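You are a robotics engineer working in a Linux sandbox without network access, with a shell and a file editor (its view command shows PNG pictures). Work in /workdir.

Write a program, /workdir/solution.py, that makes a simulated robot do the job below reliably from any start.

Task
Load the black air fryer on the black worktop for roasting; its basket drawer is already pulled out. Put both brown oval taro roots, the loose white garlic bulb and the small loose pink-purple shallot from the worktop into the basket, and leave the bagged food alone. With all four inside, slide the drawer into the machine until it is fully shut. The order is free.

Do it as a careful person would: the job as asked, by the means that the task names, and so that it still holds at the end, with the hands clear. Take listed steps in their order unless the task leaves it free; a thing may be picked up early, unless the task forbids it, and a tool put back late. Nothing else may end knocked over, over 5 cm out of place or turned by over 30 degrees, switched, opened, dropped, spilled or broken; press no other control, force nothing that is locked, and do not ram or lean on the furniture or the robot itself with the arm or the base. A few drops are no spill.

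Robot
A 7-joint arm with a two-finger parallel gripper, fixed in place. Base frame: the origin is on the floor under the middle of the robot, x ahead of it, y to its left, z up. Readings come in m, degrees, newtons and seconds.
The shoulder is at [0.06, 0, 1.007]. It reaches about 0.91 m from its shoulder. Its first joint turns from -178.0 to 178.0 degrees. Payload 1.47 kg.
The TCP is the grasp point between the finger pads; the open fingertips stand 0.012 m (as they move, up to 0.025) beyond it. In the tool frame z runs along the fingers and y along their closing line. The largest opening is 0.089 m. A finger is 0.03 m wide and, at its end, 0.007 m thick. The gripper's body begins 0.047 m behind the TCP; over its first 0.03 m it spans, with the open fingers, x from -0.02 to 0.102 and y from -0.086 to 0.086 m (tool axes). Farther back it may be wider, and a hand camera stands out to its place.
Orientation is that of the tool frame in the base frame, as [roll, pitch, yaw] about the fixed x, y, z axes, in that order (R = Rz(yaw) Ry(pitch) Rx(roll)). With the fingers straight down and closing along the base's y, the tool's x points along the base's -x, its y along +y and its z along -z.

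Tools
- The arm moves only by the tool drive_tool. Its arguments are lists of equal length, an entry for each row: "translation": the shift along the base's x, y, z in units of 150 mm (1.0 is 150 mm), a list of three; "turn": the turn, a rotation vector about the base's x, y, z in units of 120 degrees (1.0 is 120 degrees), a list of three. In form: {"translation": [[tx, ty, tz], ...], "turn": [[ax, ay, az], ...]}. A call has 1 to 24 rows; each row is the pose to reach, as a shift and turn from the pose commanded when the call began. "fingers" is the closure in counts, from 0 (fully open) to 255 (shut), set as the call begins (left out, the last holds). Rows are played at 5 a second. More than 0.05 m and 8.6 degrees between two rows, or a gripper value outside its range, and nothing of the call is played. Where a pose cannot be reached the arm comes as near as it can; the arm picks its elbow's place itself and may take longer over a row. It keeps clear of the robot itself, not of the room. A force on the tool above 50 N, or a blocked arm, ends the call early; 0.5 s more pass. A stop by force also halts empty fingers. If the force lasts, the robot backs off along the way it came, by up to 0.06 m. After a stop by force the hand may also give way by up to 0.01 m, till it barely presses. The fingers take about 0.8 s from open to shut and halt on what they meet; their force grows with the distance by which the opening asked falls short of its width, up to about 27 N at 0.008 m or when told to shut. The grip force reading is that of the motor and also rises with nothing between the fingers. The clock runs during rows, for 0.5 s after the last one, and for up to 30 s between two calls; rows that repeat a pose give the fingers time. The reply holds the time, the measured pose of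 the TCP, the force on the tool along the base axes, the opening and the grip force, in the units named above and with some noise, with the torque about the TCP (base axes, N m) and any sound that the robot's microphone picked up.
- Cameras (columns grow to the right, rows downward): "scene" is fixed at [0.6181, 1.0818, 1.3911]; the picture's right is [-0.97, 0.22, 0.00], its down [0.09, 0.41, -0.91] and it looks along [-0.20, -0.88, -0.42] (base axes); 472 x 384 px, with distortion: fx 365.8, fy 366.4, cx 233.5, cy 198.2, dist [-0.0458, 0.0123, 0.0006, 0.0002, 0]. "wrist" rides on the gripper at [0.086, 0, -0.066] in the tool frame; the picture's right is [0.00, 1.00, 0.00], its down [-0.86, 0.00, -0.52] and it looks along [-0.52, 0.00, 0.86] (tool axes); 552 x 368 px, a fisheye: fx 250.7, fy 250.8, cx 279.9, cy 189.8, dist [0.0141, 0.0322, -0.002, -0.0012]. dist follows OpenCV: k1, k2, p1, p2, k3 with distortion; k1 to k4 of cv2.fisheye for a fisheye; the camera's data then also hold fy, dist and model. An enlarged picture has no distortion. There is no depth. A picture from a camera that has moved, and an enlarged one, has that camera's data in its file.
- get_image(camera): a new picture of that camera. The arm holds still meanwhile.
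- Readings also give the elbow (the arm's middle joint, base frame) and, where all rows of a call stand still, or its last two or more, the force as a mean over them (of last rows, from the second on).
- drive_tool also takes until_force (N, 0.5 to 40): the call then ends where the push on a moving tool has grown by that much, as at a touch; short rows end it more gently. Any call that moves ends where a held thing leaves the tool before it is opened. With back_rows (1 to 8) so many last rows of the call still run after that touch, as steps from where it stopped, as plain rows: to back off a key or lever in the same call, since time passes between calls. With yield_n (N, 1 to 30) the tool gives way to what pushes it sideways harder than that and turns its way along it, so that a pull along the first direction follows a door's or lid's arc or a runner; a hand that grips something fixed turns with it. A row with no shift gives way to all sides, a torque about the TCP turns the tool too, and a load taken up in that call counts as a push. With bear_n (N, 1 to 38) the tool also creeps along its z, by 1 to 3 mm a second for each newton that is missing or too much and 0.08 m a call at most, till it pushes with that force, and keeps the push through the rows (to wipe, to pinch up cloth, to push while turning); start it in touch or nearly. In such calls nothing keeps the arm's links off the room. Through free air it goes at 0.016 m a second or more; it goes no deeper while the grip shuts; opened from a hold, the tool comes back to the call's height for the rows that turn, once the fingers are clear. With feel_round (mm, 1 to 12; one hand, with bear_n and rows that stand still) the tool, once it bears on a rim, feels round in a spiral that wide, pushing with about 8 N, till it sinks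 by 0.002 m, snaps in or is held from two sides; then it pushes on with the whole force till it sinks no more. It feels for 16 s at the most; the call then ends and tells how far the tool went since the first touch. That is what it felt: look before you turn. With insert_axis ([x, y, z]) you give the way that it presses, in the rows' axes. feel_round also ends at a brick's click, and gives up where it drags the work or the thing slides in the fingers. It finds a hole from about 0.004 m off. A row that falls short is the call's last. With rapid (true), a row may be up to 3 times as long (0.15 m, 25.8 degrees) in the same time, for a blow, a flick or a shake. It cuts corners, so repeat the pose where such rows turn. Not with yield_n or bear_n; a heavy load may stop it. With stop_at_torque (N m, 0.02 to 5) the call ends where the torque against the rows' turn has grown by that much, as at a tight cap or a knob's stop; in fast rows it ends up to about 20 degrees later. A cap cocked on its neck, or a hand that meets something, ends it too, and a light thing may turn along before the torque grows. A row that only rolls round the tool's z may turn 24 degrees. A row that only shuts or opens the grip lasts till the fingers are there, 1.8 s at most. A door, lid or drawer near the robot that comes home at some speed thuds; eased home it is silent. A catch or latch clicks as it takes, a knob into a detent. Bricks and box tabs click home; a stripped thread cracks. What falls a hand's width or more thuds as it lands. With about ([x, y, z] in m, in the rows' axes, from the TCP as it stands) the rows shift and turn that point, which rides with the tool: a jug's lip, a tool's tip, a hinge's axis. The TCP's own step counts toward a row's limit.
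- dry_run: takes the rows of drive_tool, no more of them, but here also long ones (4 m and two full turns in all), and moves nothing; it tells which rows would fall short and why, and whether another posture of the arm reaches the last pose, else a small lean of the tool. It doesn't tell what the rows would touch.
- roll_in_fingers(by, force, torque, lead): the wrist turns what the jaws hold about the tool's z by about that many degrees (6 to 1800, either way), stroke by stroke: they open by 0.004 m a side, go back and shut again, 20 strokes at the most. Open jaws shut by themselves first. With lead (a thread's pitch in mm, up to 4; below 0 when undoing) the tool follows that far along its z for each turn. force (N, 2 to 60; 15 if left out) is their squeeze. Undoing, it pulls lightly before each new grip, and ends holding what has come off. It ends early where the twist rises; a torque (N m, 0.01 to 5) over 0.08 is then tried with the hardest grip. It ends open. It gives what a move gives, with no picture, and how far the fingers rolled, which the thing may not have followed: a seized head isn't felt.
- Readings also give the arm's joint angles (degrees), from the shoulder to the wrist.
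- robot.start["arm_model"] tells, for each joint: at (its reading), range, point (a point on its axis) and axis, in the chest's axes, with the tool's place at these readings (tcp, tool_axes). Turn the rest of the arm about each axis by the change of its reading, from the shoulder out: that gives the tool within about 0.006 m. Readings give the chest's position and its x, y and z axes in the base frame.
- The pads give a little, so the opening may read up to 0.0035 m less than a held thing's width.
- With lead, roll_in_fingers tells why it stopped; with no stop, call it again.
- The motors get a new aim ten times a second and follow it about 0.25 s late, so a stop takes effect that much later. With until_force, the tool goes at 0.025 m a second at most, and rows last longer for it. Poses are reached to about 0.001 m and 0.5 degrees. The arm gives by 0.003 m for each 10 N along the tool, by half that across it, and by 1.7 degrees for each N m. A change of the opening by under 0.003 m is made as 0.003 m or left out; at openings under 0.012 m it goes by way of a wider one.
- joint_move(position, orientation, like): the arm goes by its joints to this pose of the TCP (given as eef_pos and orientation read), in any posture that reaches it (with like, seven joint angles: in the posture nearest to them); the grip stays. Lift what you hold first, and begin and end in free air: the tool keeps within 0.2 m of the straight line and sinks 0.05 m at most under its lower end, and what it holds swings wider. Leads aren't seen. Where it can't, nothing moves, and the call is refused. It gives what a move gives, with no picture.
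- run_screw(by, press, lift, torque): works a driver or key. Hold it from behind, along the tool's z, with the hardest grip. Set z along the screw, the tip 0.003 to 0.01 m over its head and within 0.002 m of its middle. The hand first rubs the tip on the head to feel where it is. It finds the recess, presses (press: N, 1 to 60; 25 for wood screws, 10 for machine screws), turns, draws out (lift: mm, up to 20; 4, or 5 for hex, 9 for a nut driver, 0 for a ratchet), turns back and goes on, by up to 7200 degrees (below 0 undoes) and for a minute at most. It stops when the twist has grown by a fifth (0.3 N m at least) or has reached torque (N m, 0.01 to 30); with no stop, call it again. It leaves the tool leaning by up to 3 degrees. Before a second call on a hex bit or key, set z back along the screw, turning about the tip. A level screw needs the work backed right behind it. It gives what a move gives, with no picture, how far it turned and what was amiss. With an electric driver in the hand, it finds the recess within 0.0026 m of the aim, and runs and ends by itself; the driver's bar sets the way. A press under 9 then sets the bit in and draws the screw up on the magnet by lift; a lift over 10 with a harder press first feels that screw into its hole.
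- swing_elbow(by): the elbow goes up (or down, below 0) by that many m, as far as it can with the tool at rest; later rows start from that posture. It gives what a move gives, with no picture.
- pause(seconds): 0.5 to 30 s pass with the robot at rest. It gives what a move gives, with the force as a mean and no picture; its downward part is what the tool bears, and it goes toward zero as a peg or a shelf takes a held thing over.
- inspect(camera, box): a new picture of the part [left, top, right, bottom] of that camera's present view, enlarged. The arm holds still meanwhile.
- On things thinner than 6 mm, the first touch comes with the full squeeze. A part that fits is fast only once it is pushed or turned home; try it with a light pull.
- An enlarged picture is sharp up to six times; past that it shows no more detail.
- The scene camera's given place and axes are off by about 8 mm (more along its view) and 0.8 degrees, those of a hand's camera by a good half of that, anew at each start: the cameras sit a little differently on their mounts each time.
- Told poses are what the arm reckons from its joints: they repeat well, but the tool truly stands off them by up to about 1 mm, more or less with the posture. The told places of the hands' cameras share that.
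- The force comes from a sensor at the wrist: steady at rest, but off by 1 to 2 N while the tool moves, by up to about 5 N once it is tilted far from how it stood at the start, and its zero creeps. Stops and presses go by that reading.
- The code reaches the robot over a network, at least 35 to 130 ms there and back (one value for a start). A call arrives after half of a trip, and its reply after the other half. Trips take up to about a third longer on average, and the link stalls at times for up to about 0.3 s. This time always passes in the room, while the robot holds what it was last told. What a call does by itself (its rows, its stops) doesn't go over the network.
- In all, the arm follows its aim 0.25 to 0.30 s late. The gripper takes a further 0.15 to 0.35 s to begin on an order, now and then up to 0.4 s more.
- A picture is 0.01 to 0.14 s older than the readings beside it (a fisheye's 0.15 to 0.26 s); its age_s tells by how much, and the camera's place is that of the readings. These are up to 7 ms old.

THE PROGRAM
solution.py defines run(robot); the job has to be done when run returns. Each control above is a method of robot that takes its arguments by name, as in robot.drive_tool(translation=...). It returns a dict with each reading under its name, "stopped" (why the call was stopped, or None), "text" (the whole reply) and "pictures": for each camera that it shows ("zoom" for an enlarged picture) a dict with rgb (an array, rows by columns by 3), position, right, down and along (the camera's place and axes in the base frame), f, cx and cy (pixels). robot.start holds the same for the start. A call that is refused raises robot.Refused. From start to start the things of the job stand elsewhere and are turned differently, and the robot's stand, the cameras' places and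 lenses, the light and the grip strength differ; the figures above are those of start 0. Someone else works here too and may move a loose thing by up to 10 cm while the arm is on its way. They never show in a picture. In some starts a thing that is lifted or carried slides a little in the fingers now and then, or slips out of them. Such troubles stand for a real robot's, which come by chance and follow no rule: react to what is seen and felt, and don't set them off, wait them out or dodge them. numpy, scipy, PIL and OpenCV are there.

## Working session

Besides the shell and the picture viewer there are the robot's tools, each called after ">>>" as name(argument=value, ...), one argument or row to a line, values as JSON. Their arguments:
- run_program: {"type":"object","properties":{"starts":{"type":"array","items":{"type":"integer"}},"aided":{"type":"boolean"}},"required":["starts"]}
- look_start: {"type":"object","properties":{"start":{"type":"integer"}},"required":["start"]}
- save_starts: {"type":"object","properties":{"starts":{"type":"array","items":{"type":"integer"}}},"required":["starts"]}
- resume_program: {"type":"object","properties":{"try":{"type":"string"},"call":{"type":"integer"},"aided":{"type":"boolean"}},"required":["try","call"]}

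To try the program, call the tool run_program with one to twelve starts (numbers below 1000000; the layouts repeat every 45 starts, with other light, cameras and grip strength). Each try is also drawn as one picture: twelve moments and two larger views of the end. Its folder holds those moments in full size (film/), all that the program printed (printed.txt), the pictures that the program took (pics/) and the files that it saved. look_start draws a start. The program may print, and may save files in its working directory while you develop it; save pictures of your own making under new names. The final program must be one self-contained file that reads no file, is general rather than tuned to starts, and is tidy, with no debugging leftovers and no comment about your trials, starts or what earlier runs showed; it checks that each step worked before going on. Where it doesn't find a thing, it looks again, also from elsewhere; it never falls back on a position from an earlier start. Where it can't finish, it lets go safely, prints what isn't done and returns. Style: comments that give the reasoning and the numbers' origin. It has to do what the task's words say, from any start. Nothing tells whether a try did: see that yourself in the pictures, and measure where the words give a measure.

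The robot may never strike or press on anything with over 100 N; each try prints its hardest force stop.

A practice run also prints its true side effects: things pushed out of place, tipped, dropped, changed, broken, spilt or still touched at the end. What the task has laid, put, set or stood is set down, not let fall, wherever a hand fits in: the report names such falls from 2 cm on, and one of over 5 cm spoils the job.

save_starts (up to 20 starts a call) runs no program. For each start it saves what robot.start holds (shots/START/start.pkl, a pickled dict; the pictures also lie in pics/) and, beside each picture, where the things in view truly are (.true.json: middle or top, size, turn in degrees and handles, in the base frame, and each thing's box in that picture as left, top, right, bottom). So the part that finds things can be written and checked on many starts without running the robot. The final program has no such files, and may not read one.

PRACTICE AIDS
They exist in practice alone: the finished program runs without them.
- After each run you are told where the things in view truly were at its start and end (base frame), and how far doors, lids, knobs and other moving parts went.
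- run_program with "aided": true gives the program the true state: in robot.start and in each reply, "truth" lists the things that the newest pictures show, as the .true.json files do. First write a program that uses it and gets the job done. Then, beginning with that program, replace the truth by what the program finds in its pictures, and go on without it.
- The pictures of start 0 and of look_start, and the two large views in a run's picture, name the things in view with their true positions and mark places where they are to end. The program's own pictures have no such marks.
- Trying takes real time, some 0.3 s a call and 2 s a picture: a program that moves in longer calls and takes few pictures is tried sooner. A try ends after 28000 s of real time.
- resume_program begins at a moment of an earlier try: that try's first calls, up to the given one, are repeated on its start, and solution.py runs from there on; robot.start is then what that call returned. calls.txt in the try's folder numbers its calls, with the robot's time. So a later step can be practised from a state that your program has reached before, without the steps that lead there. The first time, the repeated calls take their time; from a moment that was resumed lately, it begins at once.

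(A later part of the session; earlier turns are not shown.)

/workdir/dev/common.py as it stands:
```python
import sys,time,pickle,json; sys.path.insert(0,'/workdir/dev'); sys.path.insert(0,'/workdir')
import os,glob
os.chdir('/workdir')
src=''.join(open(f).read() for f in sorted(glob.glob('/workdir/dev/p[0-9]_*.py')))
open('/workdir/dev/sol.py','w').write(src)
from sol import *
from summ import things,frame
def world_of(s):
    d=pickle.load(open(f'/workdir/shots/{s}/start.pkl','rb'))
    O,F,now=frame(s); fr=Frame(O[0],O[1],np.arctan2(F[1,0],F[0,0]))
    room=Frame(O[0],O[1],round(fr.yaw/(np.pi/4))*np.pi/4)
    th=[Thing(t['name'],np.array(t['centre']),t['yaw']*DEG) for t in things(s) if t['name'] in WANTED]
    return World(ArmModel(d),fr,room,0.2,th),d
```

View /workdir/v/a.png

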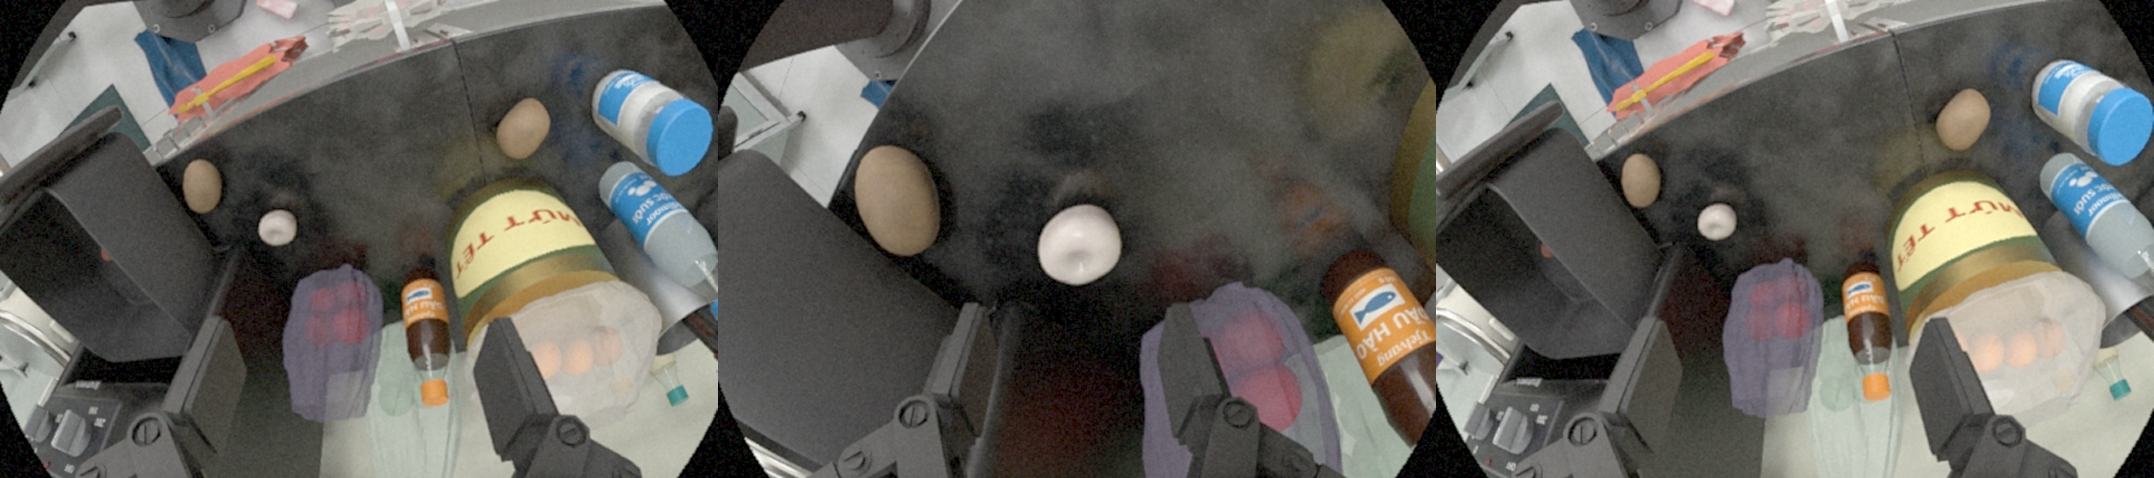

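View /workdir/runs/011_start76/film.png

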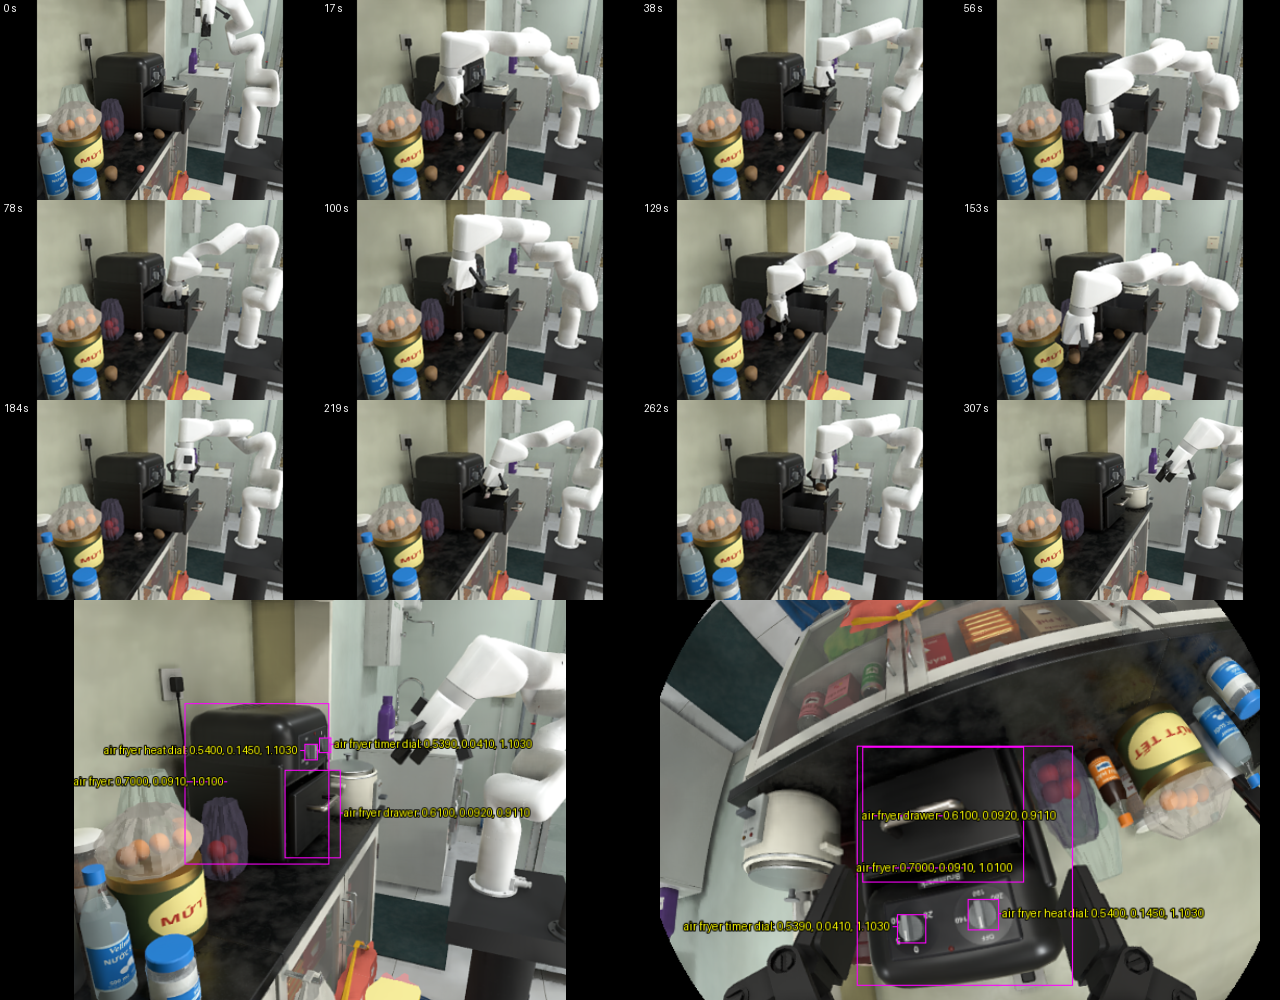

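```bash
cd /workdir && cat mk.sh && wc -l dev/p*.py && cat dev/p1_model.py dev/p2_plan.py
```

```text
#!/bin/bash
cd /workdir && python dev/common.py && if [ "$1" = final ]; then cp dev/sol.py solution.py; else cat dev/sol.py dev/debug.py > solution.py; fi && python -m pyflakes solution.py 2>/dev/null; python -c "import ast;ast.parse(open('/workdir/solution.py').read())"; wc -l solution.py
  247 dev/p1_model.py
  354 dev/p2_plan.py
   82 dev/p3_see.py
  131 dev/p4_find.py
  131 dev/p5_things.py
   62 dev/p6_hand.py
  285 dev/p7_job.py
 1292 total
"""Load the air fryer with two taro roots, a garlic bulb and a shallot, then shut its drawer.

1. Find the fryer in the start pictures, then measure it from close by with the wrist camera.
2. Draw the drawer out to its end if it stands short of it: the hand needs the whole opening.
3. Thing by thing: look, choose a grasp that clears the clutter, carry, set down in the basket.
4. Count the things in the basket, push the drawer home and see that it stays there.

Lengths are in m and angles in radians unless a name or a call says degrees. A hand pose is
[x, y, z, lean_x, lean_y, spin] in the base frame: the TCP, the way and the angle by which the
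wrist leans from upright, and the bearing of the wrist camera round the tool's axis.
"""
import functools
import itertools
from dataclasses import dataclass, field, replace

import cv2
import numpy as np
from scipy import ndimage, optimize
from scipy.spatial.transform import Rotation

DEG = np.pi / 180

# ---------------------------------------------------------------------------------------------
# Sizes, measured in calibrated pictures. They are given in the fryer's frame: the origin is on
# the floor under the handle's bar when the drawer is shut, "in" runs the way the drawer shuts,
# "left" along the worktop to the loose things, z up. Where that frame lies is seen at run time.
# ---------------------------------------------------------------------------------------------
WORKTOP_Z = 0.82
WORKTOP_EDGE = -0.064
TRAVEL = 0.2
HANDLE_Z, HANDLE_RADIUS, HANDLE_HALF = 0.955, 0.008, 0.055
PANEL_FRONT, PANEL_BACK, PANEL_HALF, PANEL_Z = 0.047, 0.065, 0.133, (0.835, 1.005)
BASKET_MIDDLE, BASKET_INSIDE, BASKET_OUTSIDE = 0.19, 0.113, 0.123
BASKET_FLOOR, BASKET_RIM = 0.848, 0.958
DIAL_FACE, DIAL_LEFT, DIAL_Z, DIAL_RADIUS = 0.038, 0.052, 1.103, 0.019

# Boxes are (low corner, high corner).
FRYER_BOXES = [
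    ((0.049, -0.150, 1.035), (0.352, 0.150, 1.200)),    # housing
    ((0.068, 0.135, 0.820), (0.352, 0.163, 1.070)),     # side walls
    ((0.068, -0.163, 0.820), (0.352, -0.135, 1.070)),
    ((0.022, 0.032, 1.082), (0.050, 0.072, 1.124)),     # dials, which must not be touched
    ((0.022, -0.072, 1.082), (0.050, -0.032, 1.124)),
]
DRAWER_BOXES = [                                        # when shut; the basket is added to these
    ((PANEL_FRONT, -PANEL_HALF, PANEL_Z[0]), (PANEL_BACK, PANEL_HALF, PANEL_Z[1])),
    ((-HANDLE_RADIUS, -HANDLE_HALF - HANDLE_RADIUS, HANDLE_Z - HANDLE_RADIUS),
     (PANEL_FRONT, HANDLE_HALF + HANDLE_RADIUS, HANDLE_Z + HANDLE_RADIUS)),
]
# The kitchen's standing clutter, which the hand keeps out of. It is placed by the worktop's
# edge and not by the fryer's turn, because the fryer may stand askew.
ROOM_BOXES = [
    ((0.270, 0.160, 0.82), (0.450, 0.900, 1.10)),       # bags and jars along the wall
    ((0.190, 0.610, 0.82), (0.310, 0.730, 1.12)),       # utensil pot
    ((-0.085, -0.410, 0.82), (0.160, -0.185, 1.03)),    # rice cooker
    ((-0.050, 0.020, 1.44), (0.040, 0.235, 1.90)),      # market bag, hanging overhead
    ((0.060, -0.400, 1.48), (0.450, 0.900, 1.90)),      # wall shelf
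]
ROOM_OVALS = [                                          # middle (2), half axes (2), foot, top
    (0.192, 0.239, 0.052, 0.062, 0.82, 1.01),           # bag of chillies
    (0.223, 0.351, 0.027, 0.027, 0.82, 1.00),           # sauce bottle
    (0.182, 0.480, 0.085, 0.085, 0.82, 0.97),           # tin
    (0.183, 0.480, 0.084, 0.097, 0.97, 1.07),           # bag of crackers on the tin
    (0.032, 0.630, 0.036, 0.036, 0.82, 0.93),           # salt jar
    (0.142, 0.640, 0.031, 0.031, 0.82, 1.04),           # water bottle
]

# Half length, half width and half height of each kind, and how many the job asks for.
HALF_SIZE = {"taro root": (0.032, 0.023, 0.021),
             "garlic bulb": (0.023, 0.023, 0.017),
             "shallot": (0.016, 0.014, 0.013)}
WANTED = {"taro root": 2, "garlic bulb": 1, "shallot": 1}

FULL_GAP = 0.089
PAD_HALF_WIDTH, PAD_THICKNESS = 0.016, 0.007


class Unfinished(Exception):
    """The job cannot go on; the message says why."""


def unit(v):
    return v / np.linalg.norm(v, axis=-1, keepdims=True)


def dot(a, b):
    return np.sum(a * b, axis=-1, keepdims=True)


def wrap(angle, period=2 * np.pi):
    return (angle + period / 2) % period - period / 2


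def grid(*axes):
    return np.array(list(itertools.product(*axes)), float)


@dataclass
class Frame:
    """An upright frame on the floor."""
    x: float
    y: float
    yaw: float

    def axes(self):
        c, s = np.cos(self.yaw), np.sin(self.yaw)
        return np.array([[c, -s, 0], [s, c, 0], [0, 0, 1]])

    def to_base(self, points):
        return np.asarray(points, float) @ self.axes().T + (self.x, self.y, 0)

    def from_base(self, points):
        return (np.asarray(points, float) - (self.x, self.y, 0)) @ self.axes()


@dataclass(eq=False)
class Thing:
    kind: str
    centre: np.ndarray
    heading: float = 0.0        # bearing of its long axis

    @property
    def half(self):
        return np.array(HALF_SIZE[self.kind])

    def axes(self):
        return Frame(0, 0, self.heading).axes()

    def same_as(self, other):
        """Two things of a kind can't lie nearer than their width."""
        return self.kind == other.kind and np.linalg.norm(self.centre - other.centre) < 0.03


# ---------------------------------------------------------------------------------------------
# The robot's shape
# ---------------------------------------------------------------------------------------------
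def tool_axes(poses):
    """Rotation matrices (columns: the tool's x, y, z) of one pose or many."""
    poses = np.asarray(poses, float)
    flat = poses.reshape(-1, 6)
    zero = np.zeros(len(flat))
    lean = Rotation.from_rotvec(np.c_[-flat[:, 4], flat[:, 3], zero])
    spin = Rotation.from_rotvec(np.c_[zero, zero, flat[:, 5]])
    return ((lean * spin).as_matrix() * (1, -1, -1)).reshape(poses.shape[:-1] + (3, 3))


def linkage(gap):
    """Angle of the fingers' 55 mm links from the tool's axis, and the fingertips' tool z."""
    angle = np.arcsin((0.0355 - (FULL_GAP - gap) / 2) / 0.055)
    return angle, 0.055 * np.cos(angle) - 0.030


def rod(start, end, radius, count):
    """Balls (x, y, z, radius) along a line."""
    return np.c_[np.linspace(start, end, count), np.full(count, radius)]


def finger_balls(gap):
    """Both fingers as balls in the tool frame, after enlarged pictures of the hand."""
    angle, tip = linkage(gap)
    y = gap / 2
    knuckle = (0, 0.035 + 0.052 * np.sin(angle + 0.41), -0.091 + 0.052 * np.cos(angle + 0.41))
    parts = [rod((0, y + 0.012, tip - 0.045), knuckle, 0.008, 4), rod(knuckle, (0, 0.047, -0.085), 0.008, 3)]
    for x in (-0.0125, 0, 0.0125):
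        parts.append(rod((x, y + 0.0035, tip - 0.0035), (x, y + 0.0035, tip - 0.036), 0.0036, 4))
    for x in (-0.007, 0.007):
        parts.append(rod((x, y + 0.009, tip - 0.012), (x, y + 0.012, tip - 0.046), 0.006, 3))
    one = np.vstack(parts)
    return np.vstack([one, one * (1, -1, 1, 1)])


def body_balls():
    """The rest of the hand: its tapering body, the box on its back, the camera and the flange."""
    parts = [rod((sx * 0.012, y, -0.059), (sx * 0.026, y, -0.140), 0.012, 6)
             for sx in (-1, 1) for y in (-0.038, -0.019, 0, 0.019, 0.038)]
    parts += [rod((-0.052, y, -0.085), (-0.052, y, -0.113), 0.005, 3) for y in (-0.012, 0.012)]
    parts += [rod((0.091, -0.007, -0.080), (0.091, 0.007, -0.080), 0.018, 2),
              rod((0.040, 0, -0.116), (0.075, 0, -0.091), 0.009, 4),
              rod((0, -0.043, -0.162), (0, 0.043, -0.162), 0.010, 2),
              rod((0, 0, -0.160), (0, 0, -0.265), 0.040, 5)]
    return np.vstack(parts)


BODY_BALLS = body_balls()


def hand_balls(poses, gap, load=None):
    """Base-frame centres of the balls of hand and load at each pose, and their radii."""
    balls = np.vstack([BODY_BALLS, finger_balls(gap)] + ([] if load is None else [load]))
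    return poses[..., None, :3] + balls[:, :3] @ np.swapaxes(tool_axes(poses), -1, -2), balls[:, 3]


class ArmModel:
    """The arm with its elbow up, which is the posture its controller settles in."""

    def __init__(self, start):
        model = start["arm_model"]
        joints = np.array(model["point"])
        self.shoulder = np.array(start["chest position"]) + joints[1] @ np.array(start["chest axes"])
        self.upper = np.linalg.norm(joints[3] - joints[1])
        self.fore = np.linalg.norm(joints[5] - joints[3])
        self.fore_bend = np.arccos(unit(joints[5] - joints[3]) @ model["axis"][4])
        hand, z = np.array(model["tcp"]) - joints[5], np.array(model["tool_axes"][2])
        self.hand_length = hand @ z
        self.hand_offset = np.linalg.norm(hand - self.hand_length * z)

    def posture(self, poses):
        """The wrist's place, the forearm's direction, joints 6 and 7 and the reach to spare."""
        axes = tool_axes(poses)
        x, y, z = axes[..., 0], axes[..., 1], axes[..., 2]
        flange = poses[..., :3] - self.hand_length * z
        forearm = unit(flange - self.shoulder)
        for _ in range(4):      # the wrist's offset and the forearm's direction depend on each other
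            outward = unit(forearm - dot(forearm, z) * z)
            wrist = flange - self.hand_offset * outward
            span = np.linalg.norm(wrist - self.shoulder, axis=-1, keepdims=True)
            along = (wrist - self.shoulder) / span
            up = unit((0, 0, 1) - along[..., 2:] * along)
            cosine = (self.fore ** 2 + span ** 2 - self.upper ** 2) / (2 * self.fore * span)
            dip = np.arccos(np.clip(cosine, -1, 1)) + self.fore_bend
            forearm = np.cos(dip) * along - np.sin(dip) * up
        joint6 = np.arccos(dot(forearm, z))[..., 0]
        joint7 = -np.arctan2(dot(outward, y), dot(outward, x))[..., 0]
        return wrist, forearm, joint6, joint7, self.upper + self.fore - span[..., 0]

    def overwound(self, poses):
        """By how much joint 7 comes nearer than 10 degrees to its stop."""
        return np.maximum(np.abs(self.posture(poses)[3]) - 165 * DEG, 0)

    def bearing(self, poses):
        return np.arctan2(poses[..., 1] - self.shoulder[1], poses[..., 0] - self.shoulder[0])

    def unwound(self, poses, joint7=None):
        """The same poses with the spin counted as joint 7 counts it, so that no way between
        two of them runs over that joint's stop."""
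        poses = np.array(poses, float)
        near = self.bearing(poses) - (self.posture(poses)[3] if joint7 is None else joint7)
        poses[..., 5] = near + wrap(poses[..., 5] - near)
        return poses

    def pose(self, frame, local):
        """Base-frame poses of poses given in a frame."""
        local = np.asarray(local, float)
        lean = local[..., 3:5] @ frame.axes()[:2, :2].T
        return self.unwound(np.concatenate([frame.to_base(local[..., :3]), lean, local[..., 5:] + frame.yaw], -1))


# ---------------------------------------------------------------------------------------------
# Clearance and planning
# ---------------------------------------------------------------------------------------------
AMPLE = 0.016           # more room than this is no gain: sight and arm together err by about 3 mm
LEAST_ROOM = -0.002     # the shapes are generous, and the hand feels its way where it is tight
TIP_ROOM = 0.003        # under the fingertips, which the arm places to 1 mm
CARRY_Z = 1.015         # a load hangs up to 0.04 under the TCP and has to clear the basket's rim


def beyond(*excess):
    """Signed distance to a prism, from how far a point lies outside it along each direction."""
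    outside = np.sqrt(sum(np.maximum(e, 0) ** 2 for e in excess))
    return outside + np.minimum(functools.reduce(np.maximum, excess), 0)


def box_distance(coords, low, high):
    return beyond(*(np.maximum(a - c, c - b) for c, a, b in zip(coords, low, high)))


def oval_distance(offsets, half_axes):
    """Signed distance to an ellipse or ellipsoid, measured along the ray from its middle."""
    scaled = np.sqrt(sum((c / h) ** 2 for c, h in zip(offsets, half_axes))) + 1e-6
    return np.sqrt(sum(c ** 2 for c in offsets)) * (1 - 1 / scaled)


def split(points):
    """x, y and z as arrays of their own, in single precision: the distances take a third the time."""
    return [np.ascontiguousarray(points[..., k], np.float32) for k in range(3)]


@dataclass
class World:
    arm: ArmModel
    fryer: Frame
    room: Frame
    opening: float
    things: list = field(default_factory=list)

    def in_basket(self, point):
        a, left, z = self.fryer.from_base(point)
        return bool(max(abs(a - BASKET_MIDDLE + self.opening), abs(left)) < BASKET_INSIDE and z > BASKET_FLOOR)

    def loose(self):
        return [thing for thing in self.things if not self.in_basket(thing.centre)]

    def lacking(self, things):
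        """The kinds that these things lack to make up the job's four."""
        return [kind for kind, count in WANTED.items() for _ in range(count - sum(t.kind == kind for t in things))]

    def on_worktop(self, point):
        """Whether a place is on the worktop beside the fryer."""
        a, left, _ = self.room.from_base(point)
        return bool(WORKTOP_EDGE + 0.005 < a < 0.25 and 0.11 < left < 0.75)

    def distance(self, points, skip=None, drawer=True):
        """From points to the nearest obstacle, leaving out the worktop and the basket's floor."""
        a, left, z = split(self.room.from_base(points))
        found = [box_distance((a, left, z), *box) for box in ROOM_BOXES]
        found += [beyond(oval_distance((a - at_a, left - at_left), half_axes), np.maximum(foot - z, z - top))
                  for at_a, at_left, *half_axes, foot, top in ROOM_OVALS]
        a, left, z = split(self.fryer.from_base(points))
        found += [box_distance((a, left, z), *box) for box in FRYER_BOXES]
        if drawer:
            a = a + np.float32(self.opening)
            found += [box_distance((a, left, z), *box) for box in DRAWER_BOXES]
            # The basket's wall is a ring round a square whose corners have a 20 mm radius.
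            middle, corner = (BASKET_INSIDE + BASKET_OUTSIDE) / 2, 0.02
            ring = beyond(np.abs(a - BASKET_MIDDLE) - middle + corner, np.abs(left) - middle + corner) - corner
            found.append(beyond(np.abs(ring) - (BASKET_OUTSIDE - middle), z - BASKET_RIM))
        for thing in self.things:
            if thing is not skip:
                # Brushing what already lies in the basket does no harm, so it needs less room.
                allowance = 0.008 if self.in_basket(thing.centre) else 0.0
                offsets = split((points - thing.centre) @ thing.axes())
                found.append(oval_distance(offsets, HALF_SIZE[thing.kind]) + allowance)
        return functools.reduce(np.minimum, found)

    def sight(self, eyes, target):
        """The room round the lines of sight to a place."""
        return replace(self, things=[]).distance(np.linspace(eyes, target, 48)).min(0)

    def clearance(self, poses, gap, load=None, skip=None, drawer=True):
        """The least room round hand, load and forearm at each pose; below zero also where the
        arm is too near a limit of its own."""
        shape, poses = poses.shape[:-1], poses.reshape(-1, 6)
        hand, radii = hand_balls(poses, gap, load)
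        wrist, forearm, joint6, _, spare = self.arm.posture(poses)
        links = wrist[:, None] - np.linspace(0, 0.3, 7)[:, None] * forearm[:, None]
        points, radii = np.hstack([hand, links]), np.r_[radii, np.full(7, 0.06)]
        room = (self.distance(points, skip, drawer) - radii).min(1)
        # Only fingers and load may come down to the worktop. The robot's own column is 0.11 thick.
        body = hand[:, :len(BODY_BALLS)]
        above = (body[..., 2] - BODY_BALLS[:, 3]).min(1) - WORKTOP_Z
        column = np.linalg.norm(body[..., :2] - self.arm.shoulder[:2], axis=-1).min(1) - 0.11
        # Keep off the stretched and the folded elbow and the straight wrist.
        limits = np.min([spare - 0.012, 0.48 - spare, joint6 - 20 * DEG], axis=0)
        return np.min([room, above, column, np.where(limits < 0, limits, 1)], axis=0).reshape(shape)


def between(poses, step, turn):
    """Poses along straight legs through the given ones, without the first."""
    out = []
    for a, b in zip(poses[:-1], poses[1:]):
        change = b - a
        count = max(np.linalg.norm(change[:3]) / step, (np.hypot(*change[3:5]) + abs(change[5])) / turn, 1)
        out.append(np.linspace(a, b, int(np.ceil(count)) + 1)[1:])
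    return np.vstack(out)


def shifted(poses, by):
    out = np.array(poses, float)
    out[..., :3] += by
    return out


def leans(degrees, ways):
    """Upright, and each of these leans in so many directions."""
    bearings = np.arange(ways) * 2 * np.pi / ways
    return np.vstack([[0, 0]] + [d * DEG * np.c_[np.cos(bearings), np.sin(bearings)] for d in degrees])


def crossed(*tables):
    """Every row of each table beside every row of the others."""
    tables = [np.reshape(table, (len(table), -1)) for table in tables]
    index = np.indices([len(table) for table in tables]).reshape(len(tables), -1)
    return np.hstack([table[i] for table, i in zip(tables, index)])


def extent(half, axes, directions):
    """How far an ellipsoid reaches from its centre along directions."""
    return np.linalg.norm(np.einsum("...ij,...i->...j", axes, directions) * half, axis=-1)


def tip_drop(axes, gap):
    """How far the lowest corner of a fingertip lies under the TCP."""
    return (-linkage(gap)[1] * axes[..., 2, 2] + PAD_HALF_WIDTH * np.abs(axes[..., 2, 0])
            + (gap / 2 + PAD_THICKNESS) * np.abs(axes[..., 2, 1]))


def retry_cost(failed, poses):
    """A cost for poses within about 30 mm and 20 degrees of one that has failed."""
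    near = np.repeat((0.03, 20 * DEG), 3)
    return sum(0.012 * np.exp(-np.sum(((poses - pose) / near) ** 2, axis=1)) for pose in failed)


def search(choices, build, room_at, spread):
    """The choice with the best room less cost: first from a table, then from round its best.

    build(choices) gives the end poses, the poses from which a straight way leads there, and
    the costs, in metres of room that they are worth. room_at(poses, choices) gives the room.
    Returns the choice, its room and its score.
    """
    rng = np.random.default_rng(0)
    found = [(choices[0], -1.0, -np.inf)]
    for scale in (1.0, 0.6, 0.3, 0.0):
        ends, starts, costs = build(choices)
        order = np.argsort(costs)
        for batch in np.array_split(order, max(len(order) // 300, 1)):
            if AMPLE - costs[batch[0]] <= found[0][2]:
                break
            room = room_at(ends[batch], choices[batch])
            top = np.argsort(costs[batch] - np.minimum(room, AMPLE))[:16]
            batch = batch[top]
            way = np.linspace(ends[batch], starts[batch], 9)[1:]
            room = np.minimum(room[top], room_at(way, choices[batch]).min(0))
            found += zip(choices[batch], room, np.minimum(room, AMPLE) - costs[batch])
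            found = sorted(found, key=lambda entry: -entry[2])[:6]
        seeds = np.repeat([entry[0] for entry in found], 50, axis=0)
        choices = seeds + scale * np.array(spread) * rng.standard_normal(seeds.shape)
    return found[0]


@dataclass
class Grasp:
    thing: Thing
    pose: np.ndarray
    hover: np.ndarray
    width: float
    open_gap: float
    room: float
    score: float

    def held(self):
        """The thing's centre and axes in the tool frame."""
        axes = tool_axes(self.pose)
        return (self.thing.centre - self.pose[:3]) @ axes, axes.T @ self.thing.axes()

    def load(self):
        """The held thing as balls in the tool frame."""
        centre, axes = self.held()
        length, width, _ = self.thing.half
        return rod(centre - (length - width) * axes[:, 0], centre + (length - width) * axes[:, 0], width, 3)


def plan_grasp(world, thing, failed=(), like=None):
    """The best way to take a thing, coming in along the fingers: unlike the poses that have
    failed, and close to an earlier grasp if one is given.

    A choice is the lean (2), the spin, and how far the pads stand aside of the thing's middle.
    """
    def widths(choices):
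        axes = tool_axes(np.c_[np.zeros((len(choices), 3)), choices[:, :3]])
        width = 2 * extent(thing.half, thing.axes(), axes[..., 1])
        # About 10 mm a side for the fingers to pass, in steps so that choices share a hand shape.
        return axes, width, np.minimum(np.ceil((width + 0.018) / 0.004) * 0.004, FULL_GAP)

    def build(choices):
        axes, width, open_gap = widths(choices)
        aside = np.clip(choices[:, 3], -0.008, 0.008)
        middle = thing.centre + aside[:, None] * axes[..., 0]
        # Go as deep as the worktop allows, up to 18 mm of pad beyond the thing's middle.
        drop = np.maximum(tip_drop(axes, width), tip_drop(axes, open_gap))
        tip = linkage(width)[1]
        bite = np.minimum(tip + (WORKTOP_Z + TIP_ROOM + drop - middle[:, 2]) / axes[:, 2, 2], 0.018)
        poses = world.arm.unwound(np.c_[middle - (tip - bite)[:, None] * axes[..., 2], choices[:, :3]])
        # Flat pads touch an ellipsoid at its outermost points, which must lie well on the pads.
        normal = axes[..., 1] @ thing.axes()
        touch = (normal * thing.half ** 2 / (width[:, None] / 2)) @ thing.axes().T
        off_side = np.abs(dot(touch, axes[..., 0]))[:, 0] + np.abs(aside)
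        off_tip = bite - np.abs(dot(touch, axes[..., 2]))[:, 0]
        costs = (0.004 * np.hypot(choices[:, 0], choices[:, 1]) / (30 * DEG)
                 + 0.5 * np.maximum(width - 2 * thing.half[1], 0)
                 + 0.3 * off_side + 2 * np.maximum(off_side - 0.010, 0)
                 + 1.0 * np.maximum(0.008 - off_tip, 0) + 5 * np.maximum(0.004 - off_tip, 0)
                 + 0.001 * np.abs(poses[:, 5] - world.fryer.yaw - 110 * DEG)
                 + world.arm.overwound(poses) + retry_cost(failed, poses))
        return poses, shifted(poses, -0.07 * axes[..., 2]), costs

    def room_at(poses, choices):
        gaps = widths(choices)[2]
        room = np.empty(poses.shape[:-1])
        for gap in np.unique(gaps):
            room[..., gaps == gap] = world.clearance(poses[..., gaps == gap, :], gap, skip=thing)
        return room

    table = crossed(leans(range(8, 65, 8), 12), thing.heading + np.arange(24) * 15 * DEG, (-0.007, 0, 0.007))
    if like:
        table = crossed([like.pose[3:]], (-0.007, -0.003, 0, 0.003, 0.007))
    choice, room, score = search(table, build, room_at, (5 * DEG, 5 * DEG, 7 * DEG, 0.004))
    poses, hovers, _ = build(choice[None])
    _, width, open_gap = widths(choice[None])
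    return Grasp(thing, poses[0], hovers[0], width[0], open_gap[0], room, score)


@dataclass
class Placing:
    thing: Thing            # as it will lie
    pose: np.ndarray
    over: np.ndarray
    open_gap: float
    room: float


def plan_placing(world, grasp, failed=()):
    """A free spot on the basket's floor and a straight way down to it for the held thing.

    A choice is the lean (2), the spin, the spot (2) and the slope of the way down (2).
    """
    open_gap = grasp.width + 0.012
    centre, held_axes = grasp.held()
    half, load = grasp.thing.half, grasp.load()
    # The taro roots go to the sides and the small things behind them, so that all four fit.
    usual = (-0.03, 0.06) if grasp.thing.kind == "taro root" else (0.025, 0.03)

    def build(choices):
        axes = tool_axes(np.c_[np.zeros((len(choices), 3)), choices[:, :3]])
        offset = axes @ centre
        resting = BASKET_FLOOR + extent(half, axes @ held_axes, np.array([0, 0, 1.0])) - offset[:, 2]
        height = np.maximum(resting, BASKET_FLOOR + TIP_ROOM + tip_drop(axes, open_gap))
        poses = np.c_[choices[:, 3:5] - offset[:, :2], height, choices[:, :3]]
        overs = shifted(poses, (CARRY_Z - height)[:, None] * np.c_[choices[:, 5:7], np.ones(len(choices))])
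        poses, overs = world.arm.pose(world.fryer, poses), world.arm.pose(world.fryer, overs)
        costs = (0.15 * np.hypot(choices[:, 3] - usual[0], np.abs(choices[:, 4]) - usual[1])
                 + 0.5 * (height + offset[:, 2] - BASKET_FLOOR - half[2])
                 + 0.002 * np.hypot(choices[:, 0], choices[:, 1]) / (24 * DEG)
                 + 0.002 * np.hypot(choices[:, 5], choices[:, 6])
                 + 0.001 * np.abs(poses[:, 5] - grasp.pose[5]) + world.arm.overwound(poses) + retry_cost(failed, poses))
        return poses, overs, costs

    def room_at(poses, _):
        return world.clearance(poses, open_gap, load, skip=grasp.thing)

    spots = crossed((-0.05, -0.025, 0, 0.025), np.linspace(-0.06, 0.06, 5))
    table = crossed(leans((10, 20), 8), np.r_[50:151:20, -50:-151:-20] * DEG, spots)
    table = np.c_[table, 0.7 * table[:, :2]]
    choice, room, _ = search(table, build, room_at, (4 * DEG, 4 * DEG, 8 * DEG, 0.008, 0.008, 0.06, 0.06))
    poses, overs, _ = build(choice[None])
    length_axis = tool_axes(poses[0]) @ held_axes[:, 0]
    thing = Thing(grasp.thing.kind, world.fryer.to_base((*choice[3:5], BASKET_FLOOR + half[2])),
                  np.arctan2(length_axis[1], length_axis[0]))
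    return Placing(thing, poses[0], overs[0], open_gap, room)


def plan_route(world, start, goal, gap, load=None, skip=None):
    """A way between two poses in the open, with up to three corners; and its room.

    Short ways are preferred, and with a load those that stay over the worktop or the basket,
    from where it can be fetched again should it slip.
    """
    def raised(pose, by_a, z):
        out = shifted(pose, by_a * world.fryer.axes()[:, 0])
        out[2] = max(out[2], z)
        return out

    ends = [[None] + [raised(pose, a, z) for a in (0, -0.04, -0.1) for z in (0, CARRY_Z, 1.09) if a or z > pose[2]]
            for pose in (start, goal)]
    middles = [None] + [np.r_[world.fryer.to_base(place), turn[3:]]
                        for place in ((-0.01, 0.28, CARRY_Z), (-0.04, 0.30, 1.07), (-0.18, 0.15, 1.10))
                        for turn in (goal, (start + goal) / 2, start)]
    routes = [[start] + [pose for pose in corners if pose is not None] + [goal]
              for corners in itertools.product(ends[0], middles, ends[1])]

    def leg_cost(a, b):
        length = np.linalg.norm(b[:3] - a[:3])
        along, left, _ = world.fryer.from_base(np.linspace(a[:3], b[:3], 8)).T
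        exposed = np.clip((WORKTOP_EDGE + 0.06 - along) / 0.06, 0, 2) * (np.abs(left) > BASKET_INSIDE)
        return 0.0002 + length * (0.01 + (0 if load is None else 0.03 * exposed.mean()))

    legs = {}

    def leg_room(a, b):
        key = a.tobytes() + b.tobytes()
        if key not in legs:
            legs[key] = world.clearance(between([a, b], 0.012, 6 * DEG), gap, load, skip).min()
        return legs[key]

    # No way can have more room than its ends have.
    wanted = min(0.025, world.clearance(np.array([start, goal]), gap, load, skip).min())
    best = (None, -1.0, -np.inf)
    for cost, index in sorted((sum(map(leg_cost, r[:-1], r[1:])), i) for i, r in enumerate(routes)):
        if wanted - cost <= best[2]:
            break
        room = min(map(leg_room, routes[index][:-1], routes[index][1:]))
        if min(room, wanted) - cost > best[2]:
            best = (routes[index][1:], room, min(room, wanted) - cost)
    return best[:2]


CAMERA_PLACE = np.array([0.086, 0, -0.066])
BEST_SIGHT = np.array([-0.34, 0, 0.94])     # above the picture's middle, clear of the fingers


def plan_view(world, target, spin, distance):
    """A pose from which the wrist camera sees a place, near the given spin if there is room."""
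    table = crossed(leans((10, 20, 30, 40), 12), np.arange(-45, 46, 15) * DEG)
    axes = tool_axes(np.c_[np.zeros((len(table), 3)), table + (0, 0, spin)])
    eyes = target - distance * axes @ BEST_SIGHT
    poses = world.arm.unwound(np.c_[eyes - axes @ CAMERA_PLACE, table + (0, 0, spin)])
    sight = world.sight(eyes, target + (eyes - target) / 8)     # the place itself may be hemmed in
    score = (np.minimum(world.clearance(poses, FULL_GAP), 0.04) + np.minimum(sight, 0.02)
             - 0.02 * np.hypot(table[:, 0], table[:, 1]) - 0.015 * np.abs(table[:, 2]) - world.arm.overwound(poses))
    return poses[np.argmax(score)]
```

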